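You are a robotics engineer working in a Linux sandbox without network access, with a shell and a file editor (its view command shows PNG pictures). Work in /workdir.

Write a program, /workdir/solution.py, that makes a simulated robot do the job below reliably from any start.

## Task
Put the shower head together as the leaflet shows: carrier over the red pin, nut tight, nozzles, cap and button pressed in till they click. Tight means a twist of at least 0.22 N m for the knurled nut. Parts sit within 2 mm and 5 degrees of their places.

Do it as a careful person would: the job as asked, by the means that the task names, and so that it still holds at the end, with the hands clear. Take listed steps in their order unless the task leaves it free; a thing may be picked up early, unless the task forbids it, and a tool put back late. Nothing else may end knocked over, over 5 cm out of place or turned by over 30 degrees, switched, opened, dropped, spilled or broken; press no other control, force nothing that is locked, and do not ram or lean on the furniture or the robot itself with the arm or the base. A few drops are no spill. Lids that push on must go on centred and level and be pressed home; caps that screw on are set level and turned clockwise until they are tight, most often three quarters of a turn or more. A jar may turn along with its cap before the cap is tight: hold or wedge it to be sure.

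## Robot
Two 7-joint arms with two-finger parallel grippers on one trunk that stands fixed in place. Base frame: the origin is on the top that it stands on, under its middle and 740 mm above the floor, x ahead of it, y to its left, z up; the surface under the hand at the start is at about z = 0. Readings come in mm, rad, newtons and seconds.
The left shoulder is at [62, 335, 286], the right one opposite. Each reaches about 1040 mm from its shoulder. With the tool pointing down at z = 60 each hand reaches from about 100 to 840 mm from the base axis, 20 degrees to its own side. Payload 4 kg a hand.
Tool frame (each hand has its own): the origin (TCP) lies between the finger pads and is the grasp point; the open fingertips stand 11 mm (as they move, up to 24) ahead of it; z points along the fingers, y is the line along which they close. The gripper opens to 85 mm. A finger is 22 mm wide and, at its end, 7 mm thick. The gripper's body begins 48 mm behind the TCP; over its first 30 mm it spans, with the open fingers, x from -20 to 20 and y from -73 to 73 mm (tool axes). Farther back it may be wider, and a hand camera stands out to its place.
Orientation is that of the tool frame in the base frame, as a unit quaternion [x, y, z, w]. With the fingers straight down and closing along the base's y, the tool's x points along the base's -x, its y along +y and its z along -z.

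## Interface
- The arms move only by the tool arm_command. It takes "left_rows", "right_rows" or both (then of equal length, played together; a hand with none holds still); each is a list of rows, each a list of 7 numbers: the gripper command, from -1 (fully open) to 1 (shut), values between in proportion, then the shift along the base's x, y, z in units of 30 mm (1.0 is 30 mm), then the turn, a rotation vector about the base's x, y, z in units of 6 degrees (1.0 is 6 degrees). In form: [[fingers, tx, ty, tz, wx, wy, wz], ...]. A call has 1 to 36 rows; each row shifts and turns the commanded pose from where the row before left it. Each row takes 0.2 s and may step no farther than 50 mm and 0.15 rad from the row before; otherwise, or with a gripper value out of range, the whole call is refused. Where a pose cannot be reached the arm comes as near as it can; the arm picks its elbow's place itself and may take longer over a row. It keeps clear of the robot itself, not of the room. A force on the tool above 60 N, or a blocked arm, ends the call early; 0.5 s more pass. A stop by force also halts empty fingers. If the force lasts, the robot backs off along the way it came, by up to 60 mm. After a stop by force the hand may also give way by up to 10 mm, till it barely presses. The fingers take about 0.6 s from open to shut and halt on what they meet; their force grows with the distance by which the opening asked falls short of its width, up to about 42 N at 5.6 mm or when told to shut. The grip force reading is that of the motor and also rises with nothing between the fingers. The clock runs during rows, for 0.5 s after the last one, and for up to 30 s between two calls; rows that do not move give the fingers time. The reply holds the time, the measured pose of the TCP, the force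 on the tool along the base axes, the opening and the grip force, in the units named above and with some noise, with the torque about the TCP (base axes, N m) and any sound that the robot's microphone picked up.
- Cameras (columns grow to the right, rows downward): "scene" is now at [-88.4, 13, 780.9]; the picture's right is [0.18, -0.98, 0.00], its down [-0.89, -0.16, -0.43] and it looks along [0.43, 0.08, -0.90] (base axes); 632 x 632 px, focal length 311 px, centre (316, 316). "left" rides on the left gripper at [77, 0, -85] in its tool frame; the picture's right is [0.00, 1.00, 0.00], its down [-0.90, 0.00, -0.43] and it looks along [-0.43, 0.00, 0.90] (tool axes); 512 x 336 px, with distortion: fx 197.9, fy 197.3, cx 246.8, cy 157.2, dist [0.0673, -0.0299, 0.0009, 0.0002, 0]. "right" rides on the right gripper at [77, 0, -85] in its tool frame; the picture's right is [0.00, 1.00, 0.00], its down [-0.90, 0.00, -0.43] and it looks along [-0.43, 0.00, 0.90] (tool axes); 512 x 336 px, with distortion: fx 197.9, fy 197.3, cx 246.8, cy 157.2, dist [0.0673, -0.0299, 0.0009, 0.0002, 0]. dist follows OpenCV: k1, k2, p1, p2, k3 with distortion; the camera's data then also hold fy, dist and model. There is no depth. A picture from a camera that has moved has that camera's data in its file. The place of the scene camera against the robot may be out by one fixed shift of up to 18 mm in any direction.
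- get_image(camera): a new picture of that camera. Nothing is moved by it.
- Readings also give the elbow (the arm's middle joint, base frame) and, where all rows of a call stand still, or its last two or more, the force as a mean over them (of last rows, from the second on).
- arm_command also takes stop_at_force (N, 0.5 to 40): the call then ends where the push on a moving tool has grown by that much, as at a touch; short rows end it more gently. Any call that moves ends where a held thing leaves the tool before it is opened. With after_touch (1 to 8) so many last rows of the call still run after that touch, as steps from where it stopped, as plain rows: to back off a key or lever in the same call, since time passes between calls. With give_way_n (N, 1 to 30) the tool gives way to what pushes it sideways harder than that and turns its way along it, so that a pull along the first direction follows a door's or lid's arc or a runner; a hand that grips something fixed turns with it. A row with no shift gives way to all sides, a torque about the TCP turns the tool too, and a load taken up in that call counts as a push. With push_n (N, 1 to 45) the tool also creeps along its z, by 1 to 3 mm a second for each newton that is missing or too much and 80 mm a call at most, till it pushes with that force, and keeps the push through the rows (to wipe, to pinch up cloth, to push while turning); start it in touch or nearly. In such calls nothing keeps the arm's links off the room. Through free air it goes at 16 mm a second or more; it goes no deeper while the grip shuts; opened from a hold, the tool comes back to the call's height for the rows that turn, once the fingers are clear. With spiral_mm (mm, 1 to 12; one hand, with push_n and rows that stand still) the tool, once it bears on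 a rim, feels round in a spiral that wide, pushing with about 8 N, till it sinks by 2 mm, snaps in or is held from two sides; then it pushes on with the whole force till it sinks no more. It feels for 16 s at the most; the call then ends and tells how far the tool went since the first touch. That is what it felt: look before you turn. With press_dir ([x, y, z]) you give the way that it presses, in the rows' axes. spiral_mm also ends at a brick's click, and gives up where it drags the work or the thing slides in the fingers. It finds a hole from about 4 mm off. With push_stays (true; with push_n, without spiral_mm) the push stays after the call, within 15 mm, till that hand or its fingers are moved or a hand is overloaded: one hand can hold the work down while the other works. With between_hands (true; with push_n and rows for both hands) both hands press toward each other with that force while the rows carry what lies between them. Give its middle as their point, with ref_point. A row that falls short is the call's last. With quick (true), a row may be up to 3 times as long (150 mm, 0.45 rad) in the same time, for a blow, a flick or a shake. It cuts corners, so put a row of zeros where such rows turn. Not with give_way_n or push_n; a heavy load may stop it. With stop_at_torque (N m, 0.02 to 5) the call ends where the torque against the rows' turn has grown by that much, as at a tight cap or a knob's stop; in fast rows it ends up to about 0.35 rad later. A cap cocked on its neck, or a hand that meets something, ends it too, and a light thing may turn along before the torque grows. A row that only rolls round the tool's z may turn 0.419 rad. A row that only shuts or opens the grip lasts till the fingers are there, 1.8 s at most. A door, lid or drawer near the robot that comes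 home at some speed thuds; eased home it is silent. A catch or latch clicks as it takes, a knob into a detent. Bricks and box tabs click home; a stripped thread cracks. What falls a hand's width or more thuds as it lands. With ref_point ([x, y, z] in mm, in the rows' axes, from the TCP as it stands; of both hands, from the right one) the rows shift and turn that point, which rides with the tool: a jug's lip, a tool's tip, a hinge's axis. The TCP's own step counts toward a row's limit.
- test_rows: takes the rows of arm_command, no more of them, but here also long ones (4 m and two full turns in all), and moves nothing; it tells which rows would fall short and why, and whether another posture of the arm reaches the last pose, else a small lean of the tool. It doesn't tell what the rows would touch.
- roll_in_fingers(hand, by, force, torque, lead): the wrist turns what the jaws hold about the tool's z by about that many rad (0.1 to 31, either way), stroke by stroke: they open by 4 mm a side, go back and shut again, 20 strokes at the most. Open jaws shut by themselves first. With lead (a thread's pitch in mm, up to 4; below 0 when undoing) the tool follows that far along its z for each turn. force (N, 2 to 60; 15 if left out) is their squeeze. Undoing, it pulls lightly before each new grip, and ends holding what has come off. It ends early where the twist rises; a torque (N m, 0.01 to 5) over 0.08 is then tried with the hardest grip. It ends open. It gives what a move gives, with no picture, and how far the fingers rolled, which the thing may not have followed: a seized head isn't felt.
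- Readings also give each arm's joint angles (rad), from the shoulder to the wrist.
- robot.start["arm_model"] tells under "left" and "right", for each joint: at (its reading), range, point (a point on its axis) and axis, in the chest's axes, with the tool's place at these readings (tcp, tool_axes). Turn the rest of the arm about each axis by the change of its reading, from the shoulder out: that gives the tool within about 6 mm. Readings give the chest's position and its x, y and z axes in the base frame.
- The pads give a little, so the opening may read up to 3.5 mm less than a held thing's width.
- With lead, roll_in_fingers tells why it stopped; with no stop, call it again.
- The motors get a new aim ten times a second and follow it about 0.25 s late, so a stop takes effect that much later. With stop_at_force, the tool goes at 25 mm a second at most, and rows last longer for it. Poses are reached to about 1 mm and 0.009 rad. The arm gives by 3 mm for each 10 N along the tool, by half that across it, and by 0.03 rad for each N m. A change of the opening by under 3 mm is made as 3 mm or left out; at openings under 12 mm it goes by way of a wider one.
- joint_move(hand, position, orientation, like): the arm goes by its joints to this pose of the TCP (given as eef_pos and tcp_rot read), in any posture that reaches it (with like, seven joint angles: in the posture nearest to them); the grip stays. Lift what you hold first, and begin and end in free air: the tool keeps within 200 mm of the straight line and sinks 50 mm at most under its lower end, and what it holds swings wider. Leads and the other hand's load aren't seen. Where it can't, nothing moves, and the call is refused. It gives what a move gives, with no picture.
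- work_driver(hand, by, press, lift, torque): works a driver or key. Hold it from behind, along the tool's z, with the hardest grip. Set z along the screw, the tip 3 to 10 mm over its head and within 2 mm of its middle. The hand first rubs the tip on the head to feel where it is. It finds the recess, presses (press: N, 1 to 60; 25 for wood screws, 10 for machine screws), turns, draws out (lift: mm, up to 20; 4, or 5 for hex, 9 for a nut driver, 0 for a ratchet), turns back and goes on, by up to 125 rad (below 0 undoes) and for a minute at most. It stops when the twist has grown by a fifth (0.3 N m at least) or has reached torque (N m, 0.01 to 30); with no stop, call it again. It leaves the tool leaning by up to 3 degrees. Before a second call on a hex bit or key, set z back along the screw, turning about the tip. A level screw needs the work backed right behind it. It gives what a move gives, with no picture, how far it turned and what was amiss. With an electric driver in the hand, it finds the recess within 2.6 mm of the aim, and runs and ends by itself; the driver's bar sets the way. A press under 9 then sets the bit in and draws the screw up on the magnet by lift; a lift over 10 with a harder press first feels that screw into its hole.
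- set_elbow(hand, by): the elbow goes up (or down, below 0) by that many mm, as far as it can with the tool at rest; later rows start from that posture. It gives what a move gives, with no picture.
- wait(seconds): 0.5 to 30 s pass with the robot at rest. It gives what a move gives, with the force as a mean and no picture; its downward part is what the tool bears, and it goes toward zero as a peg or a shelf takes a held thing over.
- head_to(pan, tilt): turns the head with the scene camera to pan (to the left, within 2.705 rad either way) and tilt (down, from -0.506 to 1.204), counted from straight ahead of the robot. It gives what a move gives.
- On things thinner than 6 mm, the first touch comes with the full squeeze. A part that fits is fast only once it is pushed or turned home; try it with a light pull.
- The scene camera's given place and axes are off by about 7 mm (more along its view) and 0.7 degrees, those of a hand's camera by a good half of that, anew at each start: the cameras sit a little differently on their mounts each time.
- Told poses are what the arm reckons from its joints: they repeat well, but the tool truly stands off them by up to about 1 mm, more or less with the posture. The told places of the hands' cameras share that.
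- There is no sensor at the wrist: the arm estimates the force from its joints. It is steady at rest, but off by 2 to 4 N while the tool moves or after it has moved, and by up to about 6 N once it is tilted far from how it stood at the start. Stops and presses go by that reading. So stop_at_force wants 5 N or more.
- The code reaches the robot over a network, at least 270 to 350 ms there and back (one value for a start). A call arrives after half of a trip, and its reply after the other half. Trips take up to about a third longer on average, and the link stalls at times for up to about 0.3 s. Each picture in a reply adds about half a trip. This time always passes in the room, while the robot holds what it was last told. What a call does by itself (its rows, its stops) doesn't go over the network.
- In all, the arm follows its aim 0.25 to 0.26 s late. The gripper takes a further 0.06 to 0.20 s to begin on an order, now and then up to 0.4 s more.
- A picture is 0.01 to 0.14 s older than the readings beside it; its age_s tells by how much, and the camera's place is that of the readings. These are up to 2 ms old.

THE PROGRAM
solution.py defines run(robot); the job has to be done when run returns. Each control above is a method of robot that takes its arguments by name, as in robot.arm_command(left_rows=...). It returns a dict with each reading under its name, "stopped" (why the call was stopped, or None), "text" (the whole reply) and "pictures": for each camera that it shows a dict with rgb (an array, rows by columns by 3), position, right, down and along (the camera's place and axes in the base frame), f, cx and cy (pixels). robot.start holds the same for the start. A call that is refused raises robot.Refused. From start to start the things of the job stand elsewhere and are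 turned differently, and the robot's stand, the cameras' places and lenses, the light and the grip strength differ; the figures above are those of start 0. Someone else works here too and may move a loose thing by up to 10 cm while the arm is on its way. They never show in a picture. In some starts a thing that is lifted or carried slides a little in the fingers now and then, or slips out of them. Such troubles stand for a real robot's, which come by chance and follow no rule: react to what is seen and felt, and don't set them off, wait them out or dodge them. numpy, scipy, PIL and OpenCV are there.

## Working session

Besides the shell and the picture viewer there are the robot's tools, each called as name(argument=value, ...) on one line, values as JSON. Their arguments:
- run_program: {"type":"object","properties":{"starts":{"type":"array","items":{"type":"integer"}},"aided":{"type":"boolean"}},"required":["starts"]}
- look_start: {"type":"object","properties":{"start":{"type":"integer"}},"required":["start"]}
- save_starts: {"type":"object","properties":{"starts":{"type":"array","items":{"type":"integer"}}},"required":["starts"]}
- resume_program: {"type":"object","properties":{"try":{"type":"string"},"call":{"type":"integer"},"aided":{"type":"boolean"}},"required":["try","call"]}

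Start 0 reads:
t: 0.0
left_eef_pos: [454.6, 68.9, 376.8]
left_tcp_rot: [-0.001, 1.0, 0.0, 0.0]
left_contact_force: [0.0, 0.0, 0.0]
left_wrist_torque: [0.0, 0.0, 0.0]
left_gripper_width: 85.2
left_gripper_force: 0.1
left_joint angles: [0.396, 0.408, -0.316, 1.14, 0.124, 1.611, 2.459]
left_elbow: [214.9, 271.9, 673.0]
right_eef_pos: [400.7, -367.1, 327.6]
right_tcp_rot: [-0.001, 1.0, 0.0, 0.001]
right_contact_force: [0.0, 0.0, 0.0]
right_wrist_torque: [0.0, 0.0, 0.0]
right_gripper_width: 85.2
right_gripper_force: 0.1
right_joint angles: [1.909, -0.642, 1.311, 1.731, 0.62, 1.593, 2.499]
right_elbow: [151.9, -560.2, 625.9]
chest position: [-0.2, -0.1, 285.9]
chest axes: [[1.0, 0.0004, 0.0], [-0.0004, 1.0, 0.0], [0.0, 0.0, 1.0]]
head pan, tilt: [0.182, 1.124]
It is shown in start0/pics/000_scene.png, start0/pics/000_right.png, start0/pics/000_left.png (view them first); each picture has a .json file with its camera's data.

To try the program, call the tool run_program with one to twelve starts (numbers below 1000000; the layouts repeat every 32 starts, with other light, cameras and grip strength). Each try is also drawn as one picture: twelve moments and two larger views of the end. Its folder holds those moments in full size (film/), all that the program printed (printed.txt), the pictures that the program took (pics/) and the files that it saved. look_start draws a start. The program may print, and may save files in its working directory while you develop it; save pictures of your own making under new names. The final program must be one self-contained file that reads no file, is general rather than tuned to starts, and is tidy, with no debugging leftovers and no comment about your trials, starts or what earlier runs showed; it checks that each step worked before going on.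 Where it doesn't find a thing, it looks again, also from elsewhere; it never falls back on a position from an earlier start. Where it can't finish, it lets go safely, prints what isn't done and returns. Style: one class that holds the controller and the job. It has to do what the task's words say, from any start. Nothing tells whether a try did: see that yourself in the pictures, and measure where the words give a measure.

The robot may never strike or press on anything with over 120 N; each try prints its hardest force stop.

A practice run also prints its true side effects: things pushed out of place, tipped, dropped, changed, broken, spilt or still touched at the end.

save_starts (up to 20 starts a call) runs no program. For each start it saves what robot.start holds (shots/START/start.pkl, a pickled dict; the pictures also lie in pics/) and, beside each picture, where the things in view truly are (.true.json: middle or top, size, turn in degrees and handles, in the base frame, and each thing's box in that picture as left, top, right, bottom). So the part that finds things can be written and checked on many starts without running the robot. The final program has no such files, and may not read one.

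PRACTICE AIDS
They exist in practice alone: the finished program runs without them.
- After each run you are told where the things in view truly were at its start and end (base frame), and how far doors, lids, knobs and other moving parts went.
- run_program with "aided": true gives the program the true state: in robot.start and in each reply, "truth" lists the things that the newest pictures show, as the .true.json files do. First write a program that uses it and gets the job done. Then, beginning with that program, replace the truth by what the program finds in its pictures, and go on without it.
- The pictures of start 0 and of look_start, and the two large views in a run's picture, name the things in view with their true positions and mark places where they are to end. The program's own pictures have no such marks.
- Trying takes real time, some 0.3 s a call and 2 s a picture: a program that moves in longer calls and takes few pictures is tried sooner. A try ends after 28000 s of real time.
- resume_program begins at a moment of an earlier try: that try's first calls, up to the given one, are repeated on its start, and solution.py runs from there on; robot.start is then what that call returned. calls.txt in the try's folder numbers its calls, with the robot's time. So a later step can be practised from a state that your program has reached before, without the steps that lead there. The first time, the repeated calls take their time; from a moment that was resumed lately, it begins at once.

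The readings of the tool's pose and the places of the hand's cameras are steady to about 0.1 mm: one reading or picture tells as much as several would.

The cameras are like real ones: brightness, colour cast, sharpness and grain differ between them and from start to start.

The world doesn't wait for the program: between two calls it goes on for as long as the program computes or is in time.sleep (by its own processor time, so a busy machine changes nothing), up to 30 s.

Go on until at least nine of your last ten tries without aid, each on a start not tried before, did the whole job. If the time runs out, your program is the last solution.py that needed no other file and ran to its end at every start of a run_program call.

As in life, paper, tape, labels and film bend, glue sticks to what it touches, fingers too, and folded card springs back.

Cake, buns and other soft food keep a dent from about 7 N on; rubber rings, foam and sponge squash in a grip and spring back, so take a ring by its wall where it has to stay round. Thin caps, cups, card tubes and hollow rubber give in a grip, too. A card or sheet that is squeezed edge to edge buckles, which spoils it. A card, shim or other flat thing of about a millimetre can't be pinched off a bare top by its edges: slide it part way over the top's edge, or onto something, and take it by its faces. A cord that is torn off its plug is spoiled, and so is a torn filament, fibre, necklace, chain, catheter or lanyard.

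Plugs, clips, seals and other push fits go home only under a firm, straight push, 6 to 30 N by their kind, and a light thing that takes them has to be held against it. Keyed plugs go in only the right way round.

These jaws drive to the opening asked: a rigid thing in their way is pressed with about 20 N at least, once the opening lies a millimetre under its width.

```bash
cd /workdir; ls -laR . | head -50; cat start0/pics/*.json; nproc; free -g; python3 -c "import cv2, scipy, numpy; print(cv2.__version__, scipy.__version__, numpy.__version__)"
```

```text
.:
total 16
drwxr-xr-x  4 agent agent 4096 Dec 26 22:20 .
drwxr-xr-x 22 root  root  4096 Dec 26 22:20 ..
drwxr-xr-x  2 agent agent 4096 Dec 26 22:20 pics
drwxr-xr-x  3 agent agent 4096 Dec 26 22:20 start0

./pics:
total 8
drwxr-xr-x 2 agent agent 4096 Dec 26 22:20 .
drwxr-xr-x 4 agent agent 4096 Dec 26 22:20 ..

./start0:
total 12
drwxr-xr-x 3 agent agent 4096 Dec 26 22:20 .
drwxr-xr-x 4 agent agent 4096 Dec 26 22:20 ..
drwxr-xr-x 2 agent agent 4096 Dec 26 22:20 pics

./start0/pics:
total 1124
drwxr-xr-x 2 agent agent   4096 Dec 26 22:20 .
drwxr-xr-x 3 agent agent   4096 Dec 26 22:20 ..
-rw-r--r-- 1 agent agent    271 Jan  1  1970 000_left.json
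-rw-r--r-- 1 agent agent 276544 Jan  1  1970 000_left.png
-rw-r--r-- 1 agent agent    273 Jan  1  1970 000_right.json
-rw-r--r-- 1 agent agent 251883 Jan  1  1970 000_right.png
-rw-r--r-- 1 agent agent    193 Jan  1  1970 000_scene.json
-rw-r--r-- 1 agent agent 594601 Jan  1  1970 000_scene.png
{"position": [377.5, 68.7, 460.9], "right": [0.0003, 1.0, -0.0004], "down": [0.9028, -0.0001, 0.4301], "along": [0.4301, -0.0005, -0.9028], "f": 197.9, "cx": 246.8, "cy": 157.2, "fy": 197.3, "dist": [0.0673, -0.0299, 0.0009, 0.0002, 0], "model": "radial", "age_s": 0.024}{"position": [323.4, -366.8, 413.0], "right": [-0.0003, 1.0, -0.0007], "down": [0.9021, 0.0006, 0.4316], "along": [0.4316, -0.0005, -0.9021], "f": 197.9, "cx": 246.8, "cy": 157.2, "fy": 197.3, "dist": [0.0673, -0.0299, 0.0009, 0.0002, 0], "model": "radial", "age_s": 0.025}{"position": [-88.4, 13.0, 780.9], "right": [0.1802, -0.9836, 0.0], "down": [-0.8869, -0.1625, -0.4325], "along": [0.4254, 0.0779, -0.9016], "f": 310.8, "cx": 316.0, "cy": 316.0, "age_s": 0.02}2
               total        used        free      shared  buff/cache   available
Mem:               3           0           3           0           0           3
Swap:              0           0           0
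4.12.0 1.16.1 2.3.5
```

View /workdir/start0/pics/000_scene.png

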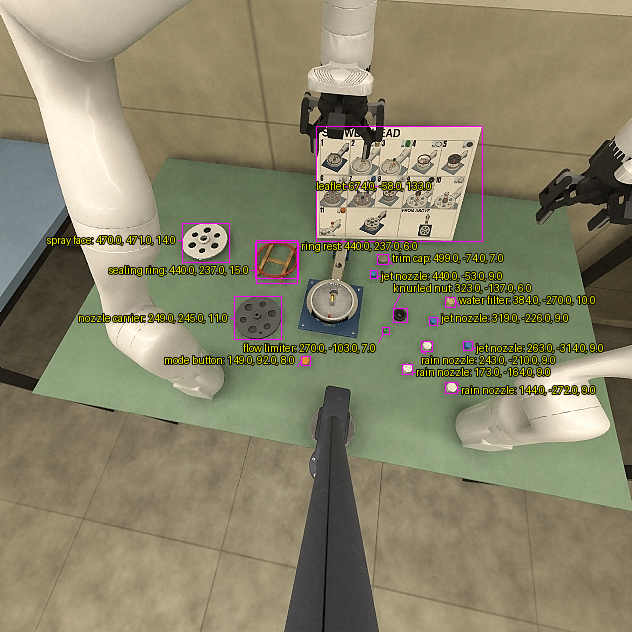

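View /workdir/start0/pics/000_right.png

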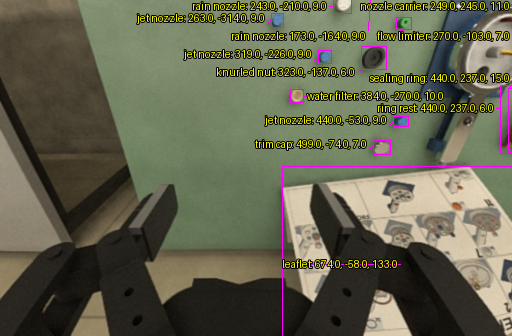

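View /workdir/start0/pics/000_left.png

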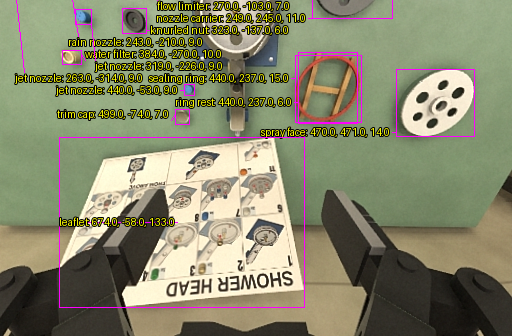

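save_starts(starts=[0,1,2,3,4,5,6,7,8,9,10,11,12,13,14,15])

```text
shots/0: start.pkl, pics/000_scene.true.json, pics/000_right.true.json, pics/000_left.true.json
shots/1: start.pkl, pics/000_scene.true.json, pics/000_right.true.json, pics/000_left.true.json
shots/2: start.pkl, pics/000_scene.true.json, pics/000_right.true.json, pics/000_left.true.json
shots/3: start.pkl, pics/000_scene.true.json, pics/000_right.true.json, pics/000_left.true.json
shots/4: start.pkl, pics/000_scene.true.json, pics/000_right.true.json, pics/000_left.true.json
shots/5: start.pkl, pics/000_scene.true.json, pics/000_right.true.json, pics/000_left.true.json
shots/6: start.pkl, pics/000_scene.true.json, pics/000_right.true.json, pics/000_left.true.json
shots/7: start.pkl, pics/000_scene.true.json, pics/000_right.true.json, pics/000_left.true.json
shots/8: start.pkl, pics/000_scene.true.json, pics/000_right.true.json, pics/000_left.true.json
shots/9: start.pkl, pics/000_scene.true.json, pics/000_right.true.json, pics/000_left.true.json
shots/10: start.pkl, pics/000_scene.true.json, pics/000_right.true.json, pics/000_left.true.json
shots/11: start.pkl, pics/000_scene.true.json, pics/000_right.true.json, pics/000_left.true.json
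shots/12: start.pkl, pics/000_scene.true.json, pics/000_right.true.json, pics/000_left.true.json
shots/13: start.pkl, pics/000_scene.true.json, pics/000_right.true.json, pics/000_left.true.json
shots/14: start.pkl, pics/000_scene.true.json, pics/000_right.true.json, pics/000_left.true.json
shots/15: start.pkl, pics/000_scene.true.json, pics/000_right.true.json, pics/000_left.true.json
```

```bash
cd /workdir; ls -R shots/0; cat shots/0/pics/000_scene.true.json; python3 -c "
import pickle,pprint
d=pickle.load(open('shots/0/start.pkl','rb'))
for k,v in d.items():
    if k=='pictures':
        for c,p in v.items(): print(c,{a:(b if a!='rgb' else b.shape) for a,b in p.items()})
    else: print(k,v)
"; pip list 2>/dev/null
```

```text
shots/0:
pics
start.pkl

shots/0/pics:
000_left.json
000_left.png
000_left.true.json
000_right.json
000_right.png
000_right.true.json
000_scene.json
000_scene.png
000_scene.true.json
{"time_s": 0.0, "things": [{"name": "water filter", "centre": [384.0, -270.0, 10.0], "size": [22.0, 22.0, 20.0], "yaw": -49.0, "tilt": 0, "foot_top_z": [0.0, 20.0], "box": [445, 297, 455, 307]}, {"name": "flow limiter", "centre": [270.0, -103.0, 7.0], "size": [15.0, 15.0, 14.0], "yaw": 26.0, "tilt": 0, "foot_top_z": [0.0, 14.0], "box": [382, 327, 389, 334]}, {"name": "sealing ring", "centre": [440.0, 237.0, 15.0], "size": [129.0, 129.0, 6.0], "yaw": -98.0, "tilt": 0, "foot_top_z": [12.0, 18.0], "box": [255, 242, 298, 278]}, {"name": "nozzle carrier", "centre": [249.0, 245.0, 11.0], "size": [127.0, 127.0, 21.0], "yaw": -66.0, "tilt": 0, "foot_top_z": [0.0, 21.0], "box": [234, 296, 281, 339]}, {"name": "spray face", "centre": [470.0, 471.0, 14.0], "size": [138.0, 138.0, 28.0], "yaw": 128.0, "tilt": 0, "foot_top_z": [0.0, 28.0], "box": [182, 223, 229, 262]}, {"name":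 "rain nozzle", "centre": [243.0, -210.0, 9.0], "size": [22.0, 22.0, 17.0], "yaw": -140.0, "tilt": 0, "foot_top_z": [0.0, 17.0], "box": [421, 341, 432, 351]}, {"name": "jet nozzle", "centre": [319.0, -226.0, 9.0], "size": [18.0, 18.0, 17.0], "yaw": -35.0, "tilt": 0, "foot_top_z": [0.0, 17.0], "box": [429, 317, 437, 325]}, {"name": "rain nozzle", "centre": [173.0, -164.0, 9.0], "size": [22.0, 22.0, 17.0], "yaw": -17.0, "tilt": 0, "foot_top_z": [0.0, 17.0], "box": [402, 364, 412, 374]}, {"name": "jet nozzle", "centre": [440.0, -53.0, 9.0], "size": [18.0, 18.0, 17.0], "yaw": 141.0, "tilt": 0, "foot_top_z": [0.0, 17.0], "box": [370, 270, 377, 278]}, {"name": "rain nozzle", "centre": [144.0, -272.0, 9.0], "size": [22.0, 22.0, 17.0], "yaw": -161.0, "tilt": 0, "foot_top_z": [0.0, 17.0], "box": [445, 382, 457, 393]}, {"name": "jet nozzle", "centre": [263.0, -314.0, 9.0], "size": [18.0, 18.0, 17.0], "yaw": -26.0, "tilt": 0, "foot_top_z": [0.0, 17.0], "box": [463, 341, 472, 350]}, {"name": "knurled nut", "centre": [323.0, -137.0, 6.0], "size": [36.0, 36.0, 12.0], "yaw": -74.0, "tilt": 0, "foot_top_z": [0.0, 12.0], "box": [393, 308, 407, 322]}, {"name": "trim cap", "centre": [499.0, -74.0, 7.0], "size": [30.0, 30.0, 14.0], "yaw": 164.0, "tilt": 0, "foot_top_z": [0.0, 14.0], "box": [377, 254, 388, 264]}, {"name": "mode button", "centre": [149.0, 92.0, 8.0], "size": [21.0, 21.0, 15.0], "yaw": 76.0, "tilt": 0, "foot_top_z": [0.0, 15.0], "box": [301, 356, 310, 365]}, {"name": "leaflet", "centre": [674.0, -58.0, 133.0], "size": [420.0, 193.0, 265.0], "yaw": -82.0, "tilt": 0, "foot_top_z": [0.0, 265.0], "box": [316, 126, 482, 241]}, {"name": "ring rest", "centre": [440.0, 237.0, 6.0], "size": [80.0, 130.0, 12.0], "yaw": -98.0, "tilt": 0, "foot_top_z": [0.0, 12.0], "box": [256, 240, 297,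 283]}]}stopped None
text t: 0.0
left_eef_pos: [454.6, 68.9, 376.8]
left_tcp_rot: [-0.001, 1.0, 0.0, 0.0]
left_contact_force: [0.0, 0.0, 0.0]
left_wrist_torque: [0.0, 0.0, 0.0]
left_gripper_width: 85.2
left_gripper_force: 0.1
left_joint angles: [0.396, 0.408, -0.316, 1.14, 0.124, 1.611, 2.459]
left_elbow: [214.9, 271.9, 673.0]
right_eef_pos: [400.7, -367.1, 327.6]
right_tcp_rot: [-0.001, 1.0, 0.0, 0.001]
right_contact_force: [0.0, 0.0, 0.0]
right_wrist_torque: [0.0, 0.0, 0.0]
right_gripper_width: 85.2
right_gripper_force: 0.1
right_joint angles: [1.909, -0.642, 1.311, 1.731, 0.62, 1.593, 2.499]
right_elbow: [151.9, -560.2, 625.9]
chest position: [-0.2, -0.1, 285.9]
chest axes: [[1.0, 0.0004, 0.0], [-0.0004, 1.0, 0.0], [0.0, 0.0, 1.0]]
head pan, tilt: [0.182, 1.124]
t 0.0
left_eef_pos [454.6, 68.9, 376.8]
left_tcp_rot [-0.001, 1.0, 0.0, 0.0]
left_contact_force [0.0, 0.0, 0.0]
left_wrist_torque [0.0, 0.0, 0.0]
left_gripper_width 85.2
left_gripper_force 0.1
left_joint angles [0.396, 0.408, -0.316, 1.14, 0.124, 1.611, 2.459]
left_elbow [214.9, 271.9, 673.0]
right_eef_pos [400.7, -367.1, 327.6]
right_tcp_rot [-0.001, 1.0, 0.0, 0.001]
right_contact_force [0.0, 0.0, 0.0]
right_wrist_torque [0.0, 0.0, 0.0]
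right_gripper_width 85.2
right_gripper_force 0.1
right_joint angles [1.909, -0.642, 1.311, 1.731, 0.62, 1.593, 2.499]
right_elbow [151.9, -560.2, 625.9]
chest position [-0.2, -0.1, 285.9]
chest axes [[1.0, 0.0004, 0.0], [-0.0004, 1.0, 0.0], [0.0, 0.0, 1.0]]
head pan, tilt [0.182, 1.124]
scene {'position': array([-88.4,  13. , 780.9]), 'right': array([ 0.1802, -0.9836,  0.    ]), 'down': array([-0.8869, -0.1625, -0.4325]), 'along': array([ 0.4254,  0.0779, -0.9016]), 'f': 310.8, 'cx': 316.0, 'cy': 316.0, 'age_s': 0.02, 'rgb': (632, 632, 3)}
right {'position': array([ 323.4, -366.8,  413. ]), 'right': array([-3.e-04,  1.e+00, -7.e-04]), 'down': array([9.021e-01, 6.000e-04, 4.316e-01]), 'along': array([ 4.316e-01, -5.000e-04, -9.021e-01]), 'f': 197.9, 'cx': 246.8, 'cy': 157.2, 'fy': 197.3, 'dist': array([ 0.0673, -0.0299,  0.0009,  0.0002,  0.    ]), 'model': 'radial', 'age_s': 0.025, 'rgb': (336, 512, 3)}
left {'position': array([377.5,  68.7, 460.9]), 'right': array([ 3.e-04,  1.e+00, -4.e-04]), 'down': array([ 9.028e-01, -1.000e-04,  4.301e-01]), 'along': array([ 4.301e-01, -5.000e-04, -9.028e-01]), 'f': 197.9, 'cx': 246.8, 'cy': 157.2, 'fy': 197.3, 'dist': array([ 0.0673, -0.0299,  0.0009,  0.0002,  0.    ]), 'model': 'radial', 'age_s': 0.024, 'rgb': (336, 512, 3)}
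arm_model {'left': {'at': [0.39567, 0.40858, -0.31538, 1.13918, 0.12357, 1.61164, 2.45934], 'range': [[-3.05433, 3.05433], [-2.19911, 2.19911], [-3.05433, 3.05433], [0.03491, 2.53073], [-3.05433, 3.05433], [-2.04204, 2.04204], [-3.05433, 3.05433]], 'point': [[60.0, 330.0, -128.3], [62.1, 335.0, 0.0], [141.7, 308.6, 193.1], [214.8, 271.5, 387.0], [372.5, 135.4, 396.3], [454.6, 68.6, 400.6], [454.5, 68.5, 233.2]], 'axis': [[0.0, 0.0, -1.0], [0.3854, 0.9227, 0.0], [0.3666, -0.1531, 0.9177], [0.6291, 0.7675, -0.1232], [0.776, -0.6294, 0.0409], [0.63, 0.7766, 0.0], [0.0, 0.0, -1.0]], 'slides': [False, False, False, False, False, False, False], 'tcp': [454.5, 68.5, 91.1], 'tool_axes': [[-1.0, -0.0007, 0.0], [-0.0007, 1.0, 0.0], [0.0, 0.0, -1.0]]}, 'right': {'at': [1.91026, -0.64298, 1.31144, 1.73206, 0.61977, 1.59279, 2.50001], 'range': [[-3.05433, 3.05433], [-2.19911, 2.19911], [-3.05433, 3.05433], [0.03491, 2.53073], [-3.05433, 3.05433], [-2.04204, 2.04204], [-3.05433, 3.05433]], 'point': [[60.0, -330.0, -128.3], [65.1, -328.2, 0.0], [113.1, -445.0, 168.4], [151.9, -559.9, 340.5], [315.5, -430.8, 349.0], [400.1, -367.2, 351.5], [400.3, -367.1, 184.0]], 'axis': [[0.0, 0.0, 1.0], [-0.943, -0.3329, 0.0], [-0.1996, 0.5654, -0.8003], [-0.4993, 0.644, 0.5796], [-0.8001, -0.5994, -0.0232], [-0.5995, 0.8003, -0.0015], [-0.0018, 0.0005, 1.0]], 'slides': [False, False, False, False, False, False, False], 'tcp': [400.6, -367.2, 42.0], 'tool_axes': [[-1.0, -0.0014, -0.0018], [-0.0014, 1.0, -0.0005], [0.0018, -0.0005, -1.0]]}}
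```

```bash
cd /workdir; mkdir -p v; python3 -c "
import cv2,numpy as np
for k in range(4):
    ims=[cv2.imread(f'shots/{i}/pics/000_scene.png')[60:520] for i in range(4*k,4*k+4)]
    cv2.imwrite(f'v/scenes{k}.png',np.vstack([np.hstack(ims[:2]),np.hstack(ims[2:])]))
im=cv2.imread('shots/0/pics/000_scene.png')[110:410,170:500]
cv2.imwrite('v/a.png',cv2.resize(im,None,fx=4,fy=4,interpolation=cv2.INTER_CUBIC))
"
```

```text
(no output)
```

View /workdir/v/a.png

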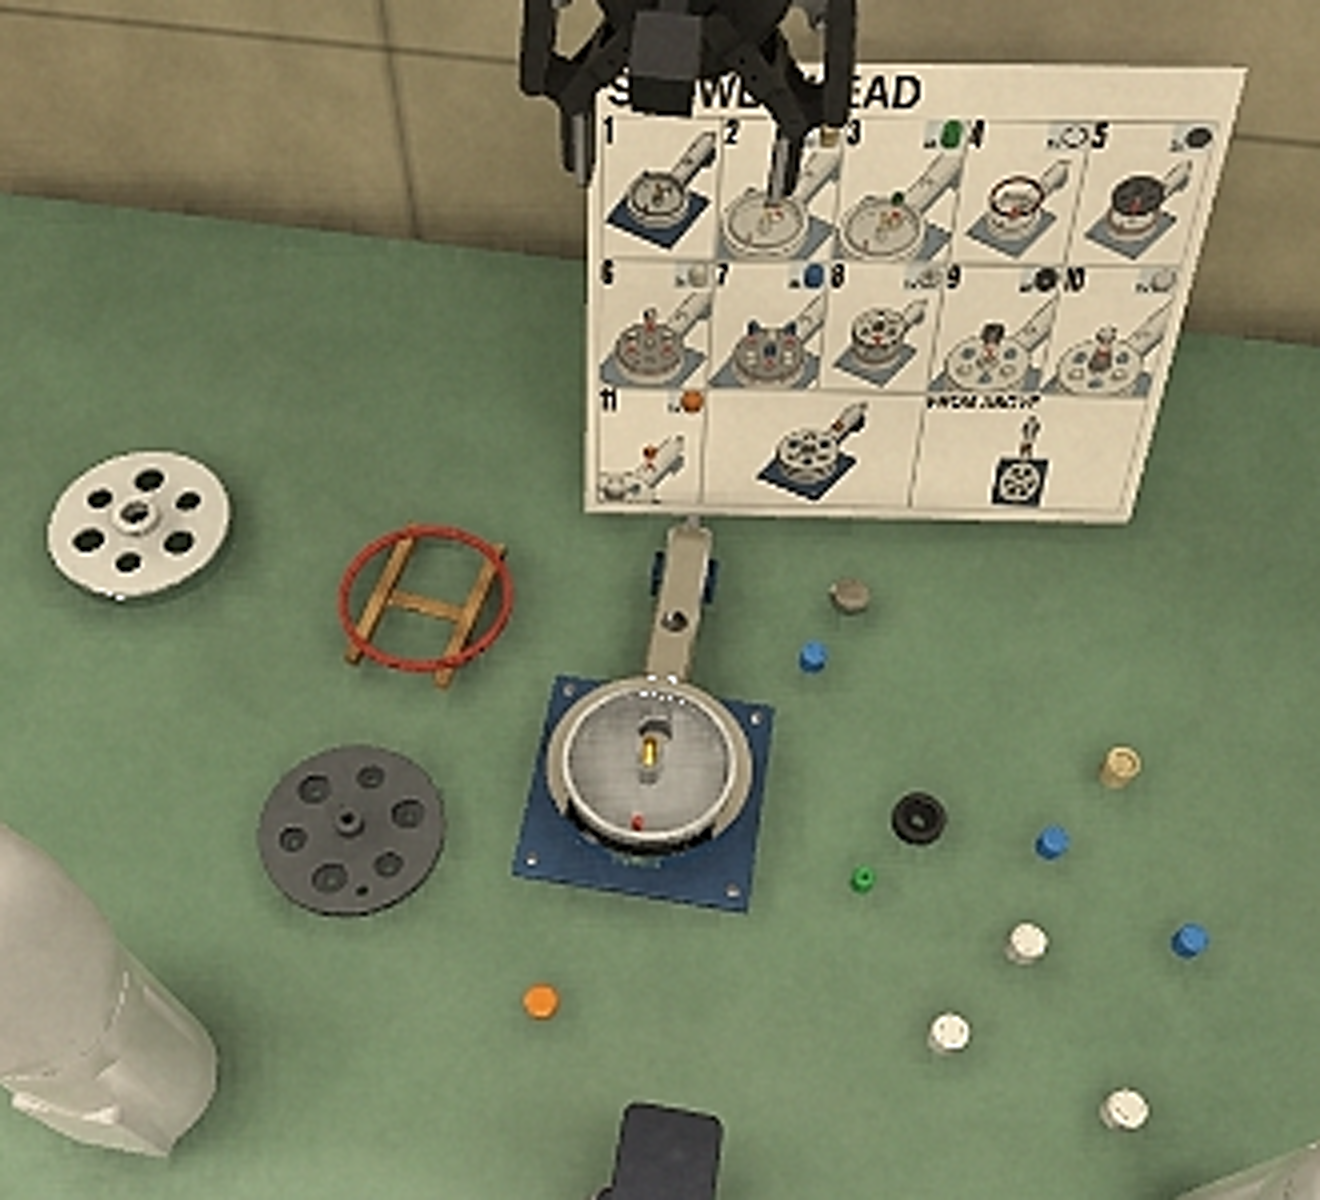

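View /workdir/v/scenes0.png

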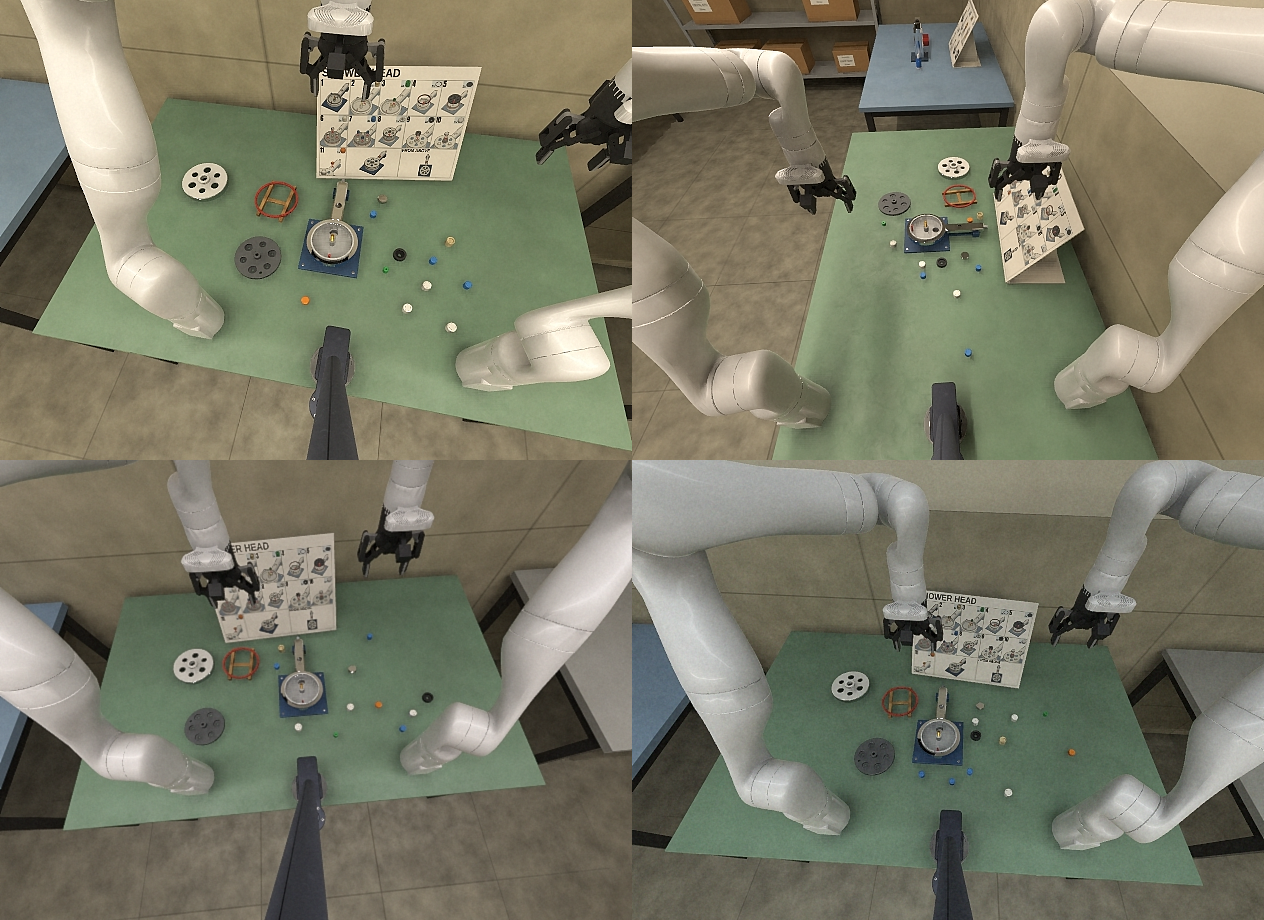

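View /workdir/v/scenes1.png

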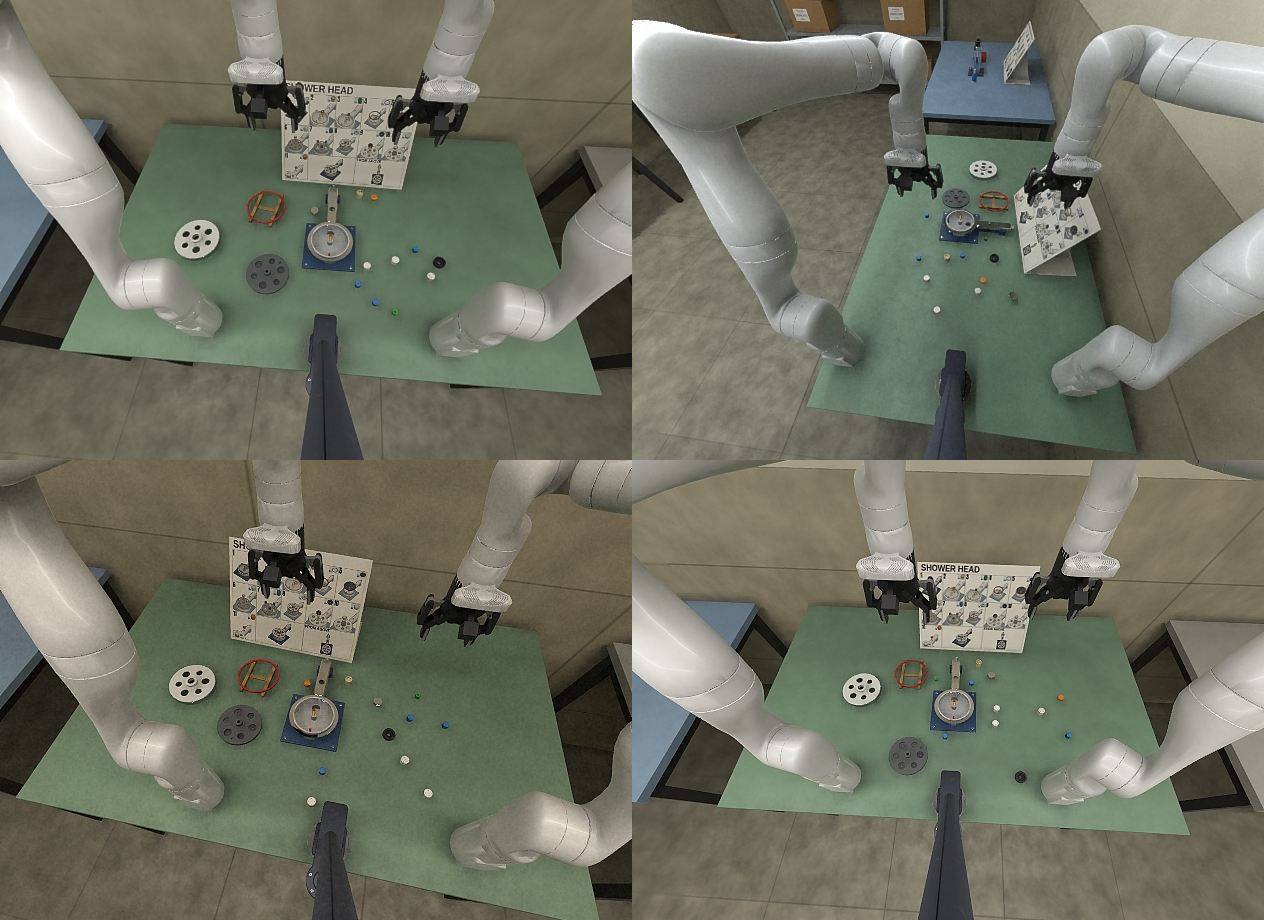

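View /workdir/v/scenes2.png

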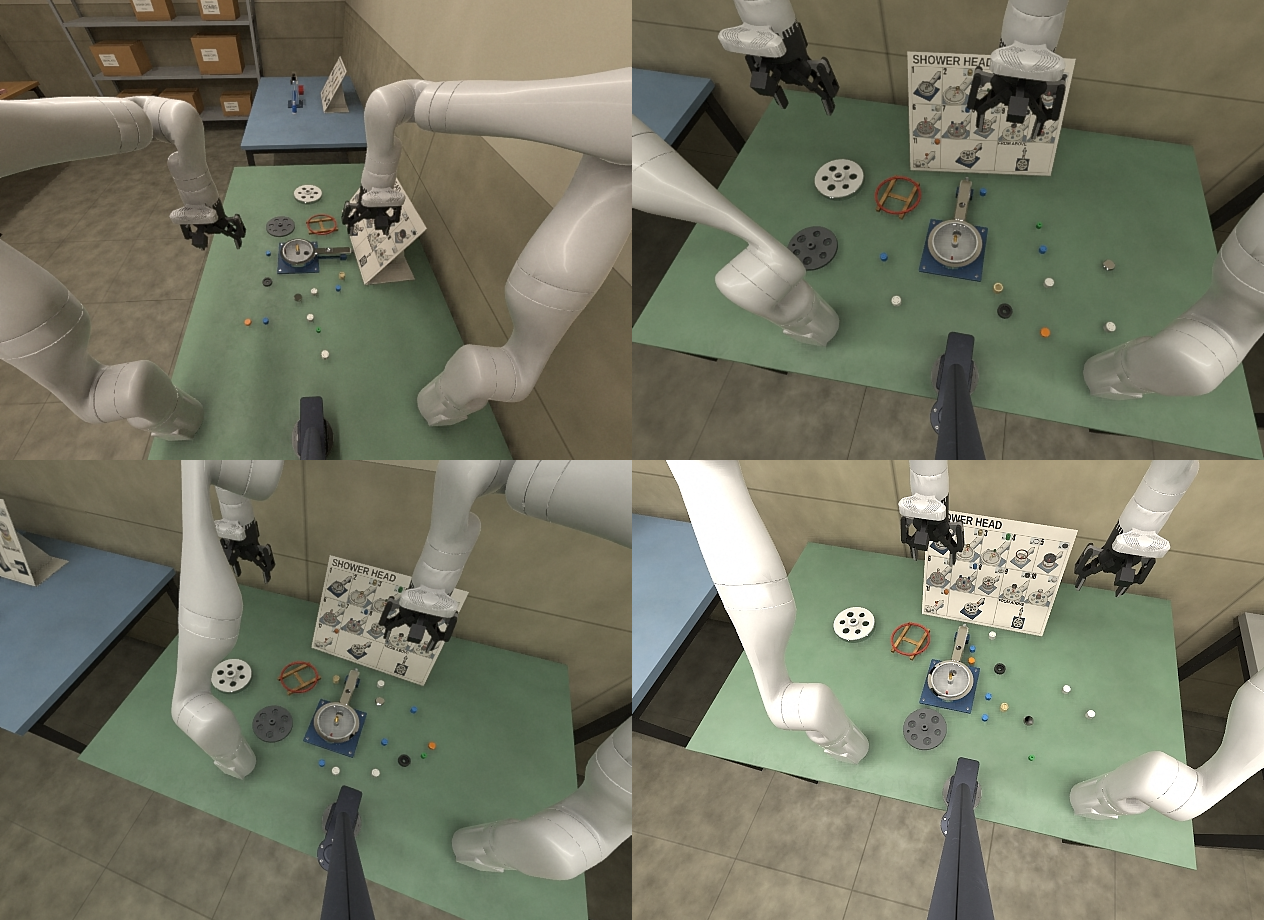

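View /workdir/v/scenes3.png

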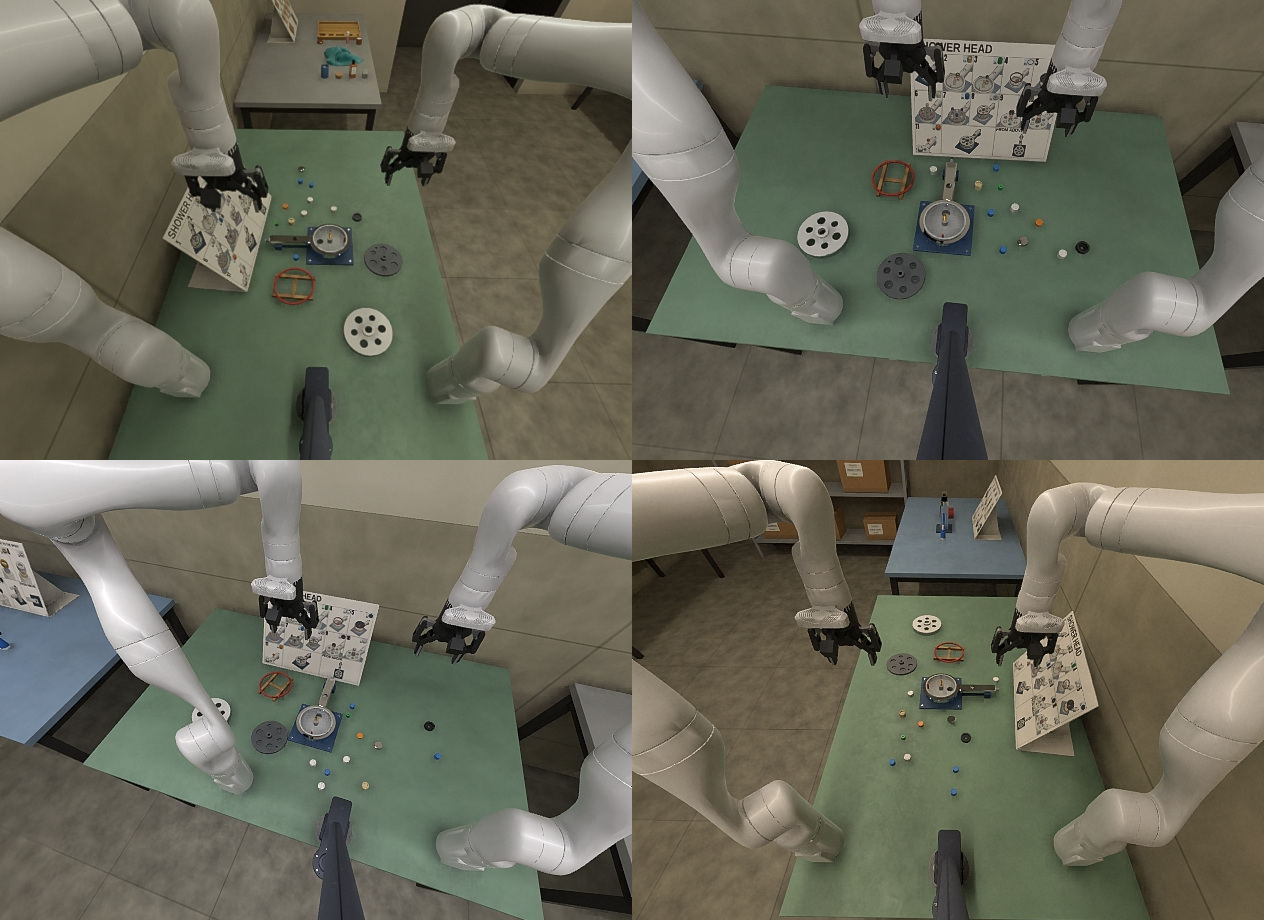

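```bash
cd /workdir; python3 -c "
import json,pickle
for i in range(16):
    d=pickle.load(open(f'shots/{i}/start.pkl','rb'))
    th={}
    t=json.load(open(f'shots/{i}/pics/000_scene.true.json'))['things']
    print(i,d['left_eef_pos'],d['right_eef_pos'],d['text'].split('\n')[-1], d['pictures']['scene']['f'],d['pictures']['left']['f'],d['pictures']['right']['f'])
    print('   ',' '.join('%s(%d,%d,%d;%d)'%(x['name'].split()[0][:4]+x['name'].split()[-1][:1],*x['centre'],x['yaw']) for x in t))
    if i<3: print([ (x['name'],x['size']) for x in t])
"; python3 -m pip list 2>/dev/null | head -40; which gcc g++
```

```text
0 [454.6, 68.9, 376.8] [400.7, -367.1, 327.6] head pan, tilt: [0.182, 1.124] 310.8 197.9 197.9
    watef(384,-270,10;-49) flowl(270,-103,7;26) sealr(440,237,15;-98) nozzc(249,245,11;-66) spraf(470,471,14;128) rainn(243,-210,9;-140) jetn(319,-226,9;-35) rainn(173,-164,9;-17) jetn(440,-53,9;141) rainn(144,-272,9;-161) jetn(263,-314,9;-26) knurn(323,-137,6;-74) trimc(499,-74,7;164) modeb(149,92,8;76) leafl(674,-58,133;-82) ringr(440,237,6;-98)
[('water filter', [22.0, 22.0, 20.0]), ('flow limiter', [15.0, 15.0, 14.0]), ('sealing ring', [129.0, 129.0, 6.0]), ('nozzle carrier', [127.0, 127.0, 21.0]), ('spray face', [138.0, 138.0, 28.0]), ('rain nozzle', [22.0, 22.0, 17.0]), ('jet nozzle', [18.0, 18.0, 17.0]), ('rain nozzle', [22.0, 22.0, 17.0]), ('jet nozzle', [18.0, 18.0, 17.0]), ('rain nozzle', [22.0, 22.0, 17.0]), ('jet nozzle', [18.0, 18.0, 17.0]), ('knurled nut', [36.0, 36.0, 12.0]), ('trim cap', [30.0, 30.0, 14.0]), ('mode button', [21.0, 21.0, 15.0]), ('leaflet', [420.0, 193.0, 265.0]), ('ring rest', [80.0, 130.0, 12.0])]
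1 [474.7, 266.1, 274.3] [415.9, -195.8, 344.7] head pan, tilt: [-0.063, 0.96] 280.5 197.9 197.9
    watef(673,-169,10;170) flowl(659,194,7;-99) sealr(782,-100,15;-175) nozzc(767,160,11;-108) spraf(966,-90,14;75) rainn(346,-55,9;-72) jetn(421,50,9;-123) rainn(462,52,9;6) jetn(165,-71,9;-136) rainn(558,153,9;-33) jetn(438,-134,9;-135) knurn(470,-14,6;-12) trimc(492,-94,7;-131) modeb(653,-129,8;-93) leafl(583,-323,133;176)
[('water filter', [22.0, 22.0, 20.0]), ('flow limiter', [15.0, 15.0, 14.0]), ('sealing ring', [129.0, 129.0, 6.0]), ('nozzle carrier', [127.0, 127.0, 21.0]), ('spray face', [138.0, 138.0, 28.0]), ('rain nozzle', [22.0, 22.0, 17.0]), ('jet nozzle', [18.0, 18.0, 17.0]), ('rain nozzle', [22.0, 22.0, 17.0]), ('jet nozzle', [18.0, 18.0, 17.0]), ('rain nozzle', [22.0, 22.0, 17.0]), ('jet nozzle', [18.0, 18.0, 17.0]), ('knurled nut', [36.0, 36.0, 12.0]), ('trim cap', [30.0, 30.0, 14.0]), ('mode button', [21.0, 21.0, 15.0]), ('leaflet', [420.0, 193.0, 265.0])]
2 [435.3, 148.3, 299.7] [488.7, -238.1, 317.1] head pan, tilt: [-0.086, 1.169] 252.8 197.9 197.9
    watef(503,64,10;-94) sealr(454,209,15;-95) nozzc(228,324,11;157) spraf(458,376,14;-5) rainn(248,-154,9;30) jetn(431,84,9;-95) rainn(194,21,9;-44) jetn(530,-267,9;97) rainn(208,-355,9;-17) jetn(159,-311,9;140) knurn(262,-420,6;-94) trimc(394,-182,7;-78) modeb(249,-249,8;148) ringr(454,209,6;-95) leafl(663,68,133;-87)
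[('water filter', [22.0, 22.0, 20.0]), ('sealing ring', [129.0, 129.0, 6.0]), ('nozzle carrier', [127.0, 127.0, 21.0]), ('spray face', [138.0, 138.0, 28.0]), ('rain nozzle', [22.0, 22.0, 17.0]), ('jet nozzle', [18.0, 18.0, 17.0]), ('rain nozzle', [22.0, 22.0, 17.0]), ('jet nozzle', [18.0, 18.0, 17.0]), ('rain nozzle', [22.0, 22.0, 17.0]), ('jet nozzle', [18.0, 18.0, 17.0]), ('knurled nut', [36.0, 36.0, 12.0]), ('trim cap', [30.0, 30.0, 14.0]), ('mode button', [21.0, 21.0, 15.0]), ('ring rest', [80.0, 130.0, 12.0]), ('leaflet', [420.0, 193.0, 265.0])]
3 [444.4, 117.5, 292.8] [459.2, -290.6, 322.2] head pan, tilt: [0.047, 1.005] 260.2 197.9 197.9
    watef(328,-161,10;84) flowl(447,-321,7;1) sealr(465,202,15;-83) nozzc(251,252,11;-154) spraf(523,397,14;132) rainn(155,-167,9;141) jetn(213,-53,9;-132) rainn(397,-70,9;84) jetn(197,95,9;-158) rainn(421,-208,9;-43) jetn(179,0,9;76) knurn(344,-72,6;-176) trimc(464,-89,7;-100) modeb(299,-383,8;-41) ringr(465,202,6;-83) leafl(681,-40,133;-97)
4 [435.0, 148.0, 339.2] [425.1, -174.8, 330.2] head pan, tilt: [0.093, 1.126] 277.5 197.9 197.9
    watef(522,-91,10;58) flowl(119,-193,7;103) sealr(442,219,15;-101) nozzc(209,179,11;49) spraf(304,415,14;-168) rainn(279,-200,9;-48) jetn(143,-139,9;-164) rainn(234,-302,9;-2) jetn(194,-90,9;-96) rainn(254,-115,9;-84) jetn(322,-265,9;-161) knurn(285,-335,6;11) trimc(442,57,7;51) modeb(512,-140,8;-170) ringr(442,219,6;-101) leafl(660,-30,133;-92)
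5 [433.9, 152.4, 322.3] [412.3, -203.6, 344.9] head pan, tilt: [0.11, 0.958] 247.9 197.9 197.9
    watef(433,70,10;160) flowl(546,-76,7;-93) sealr(763,-105,15;180) nozzc(773,70,11;-147) spraf(986,-47,14;117) rainn(218,78,9;111) jetn(420,178,9;69) rainn(334,132,9;100) jetn(645,184,9;90) rainn(304,-54,9;-119) jetn(451,10,9;-134) knurn(455,-111,6;152) trimc(301,-178,7;-49) modeb(350,-73,8;-40) leafl(615,-306,133;-176)
6 [424.0, 178.2, 343.6] [427.5, -170.9, 288.2] head pan, tilt: [0.204, 1.066] 301.5 197.9 197.9
    watef(473,22,10;66) flowl(463,-192,7;-31) sealr(434,300,15;-94) nozzc(263,307,11;-96) spraf(365,489,14;-71) rainn(87,59,9;-171) jetn(171,48,9;116) rainn(245,-164,9;170) jetn(380,-173,9;-154) rainn(166,-226,9;0) jetn(377,-274,9;7) knurn(316,-117,6;-137) trimc(415,-76,7;41) modeb(438,146,8;-12) leafl(658,226,133;-93) ringr(434,300,6;-94)
7 [355.6, 122.6, 373.2] [403.0, -220.7, 359.7] head pan, tilt: [0.058, 1.105] 235.8 197.9 197.9
    watef(529,-88,10;100) flowl(446,74,7;151) sealr(462,171,15;-90) nozzc(140,143,11;35) spraf(380,346,14;23) rainn(327,-312,9;177) jetn(212,26,9;-123) rainn(328,-153,9;166) jetn(435,-62,9;5) rainn(268,-146,9;94) jetn(238,-395,9;-167) knurn(89,-221,6;-82) trimc(472,-138,7;15) modeb(387,-391,8;43) ringr(462,171,6;-90) leafl(693,-58,133;-90)
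8 [401.4, 224.1, 295.9] [427.3, -169.3, 303.7] head pan, tilt: [-0.045, 0.86] 260.4 197.9 197.9
    watef(494,-128,10;-79) flowl(286,-29,7;43) sealr(776,-69,15;-172) nozzc(783,114,11;-152) spraf(1004,-14,14;-93) rainn(329,-4,9;-91) jetn(620,155,9;114) rainn(206,-45,9;163) jetn(325,142,9;40) rainn(429,-22,9;-56) jetn(441,-108,9;-2) knurn(483,149,6;63) trimc(409,36,7;-19) modeb(323,199,8;33) leafl(672,-284,133;-175)
9 [401.0, 366.6, 329.0] [375.5, -19.0, 364.6] head pan, tilt: [0.162, 1.096] 326.5 197.9 197.9
    watef(222,-73,10;-173) flowl(427,-167,7;159) sealr(451,234,15;-100) nozzc(252,415,11;-177) spraf(477,414,14;165) rainn(172,-345,9;89) jetn(256,225,9;-163) rainn(260,-198,9;-143) jetn(510,-2,9;-105) rainn(147,165,9;-140) jetn(353,-180,9;152) knurn(169,-97,6;32) trimc(337,-351,7;-110) modeb(133,-193,8;-86) ringr(451,234,6;-100) leafl(679,27,133;-82)
10 [517.7, 452.8, 273.4] [376.2, -15.9, 314.5] head pan, tilt: [0.349, 1.1] 269.5 197.9 197.9
    watef(433,154,10;-101) flowl(262,-175,7;18) sealr(398,277,15;-128) nozzc(208,292,11;-167) spraf(325,499,14;-143) rainn(161,-53,9;47) jetn(137,101,9;161) rainn(128,55,9;89) jetn(264,-55,9;112) rainn(467,6,9;11) jetn(405,-118,9;176) knurn(228,-124,6;32) trimc(399,-7,7;-143) modeb(301,-192,8;-136) ringr(398,277,6;-128) leafl(624,70,133;-94)
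11 [509.6, 186.9, 281.6] [498.5, -216.7, 280.9] head pan, tilt: [0.227, 1.201] 279.8 197.9 197.9
    watef(274,-74,10;-102) flowl(139,-171,7;48) sealr(450,266,15;-102) nozzc(159,142,11;-156) spraf(469,469,14;38) rainn(308,-327,9;-89) jetn(300,-22,9;-28) rainn(376,-251,9;-40) jetn(229,-23,9;-140) rainn(528,3,9;-73) jetn(460,58,9;-138) knurn(407,-41,6;94) trimc(248,-150,7;103) modeb(414,53,8;-101) leafl(663,48,133;-91) ringr(450,266,6;-102)
12 [331.9, 176.4, 371.3] [495.9, -221.7, 301.0] head pan, tilt: [0.019, 0.988] 277.2 197.9 197.9
    watef(598,105,10;145) flowl(591,160,7;147) sealr(334,78,15;-4) nozzc(445,-216,11;114) spraf(193,-142,14;159) rainn(664,-51,9;91) jetn(443,79,9;-65) rainn(640,61,9;-73) jetn(819,84,9;-130) rainn(711,40,9;24) jetn(797,39,9;51) knurn(630,-139,6;-121) trimc(896,85,7;-6) modeb(676,135,8;83) leafl(529,305,133;-4) ringr(334,78,6;-4)
13 [439.0, 136.3, 329.4] [431.0, -159.3, 273.2] head pan, tilt: [0.099, 1.173] 302.5 197.9 197.9
    watef(464,-36,10;-161) flowl(467,-103,7;-176) sealr(462,221,15;-92) nozzc(160,150,11;137) spraf(256,381,14;-99) rainn(263,-277,9;46) jetn(259,-116,9;-75) rainn(398,-147,9;156) jetn(373,-78,9;-122) rainn(507,105,9;-47) jetn(537,-88,9;66) knurn(290,-335,6;-177) trimc(291,-169,7;-107) modeb(355,-216,8;147) leafl(670,-30,133;-88) ringr(462,221,6;-92)
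14 [390.0, 244.0, 343.2] [440.2, -133.7, 323.9] head pan, tilt: [0.29, 1.016] 242.1 197.9 197.9
    watef(155,-60,10;-16) flowl(395,50,7;41) sealr(445,358,15;-104) nozzc(227,294,11;-37) spraf(247,531,14;-129) rainn(178,118,9;-49) jetn(326,-274,9;-143) rainn(223,15,9;-118) jetn(438,44,9;-79) rainn(114,70,9;-68) jetn(162,64,9;-31) knurn(438,-242,6;-179) trimc(306,-77,7;51) modeb(323,-9,8;-5) leafl(641,251,133;-90) ringr(445,358,6;-104)
15 [395.2, 234.9, 352.3] [428.0, -168.1, 326.5] head pan, tilt: [-0.009, 0.955] 266.0 197.9 197.9
    watef(489,172,10;165) flowl(392,159,7;-108) sealr(824,7,15;177) nozzc(757,206,11;-48) spraf(1022,114,14;61) rainn(586,152,9;-154) jetn(202,-13,9;164) rainn(314,136,9;-173) jetn(276,-20,9;-156) rainn(667,-182,9;177) jetn(297,183,9;21) knurn(395,-55,6;4) trimc(468,-5,7;-2) modeb(446,103,8;-133) leafl(551,-340,133;174)which: no gcc in (/usr/local/sbin:/usr/local/bin:/usr/sbin:/usr/bin:/sbin:/bin)
which: no g++ in (/usr/local/sbin:/usr/local/bin:/usr/sbin:/usr/bin:/sbin:/bin)
```

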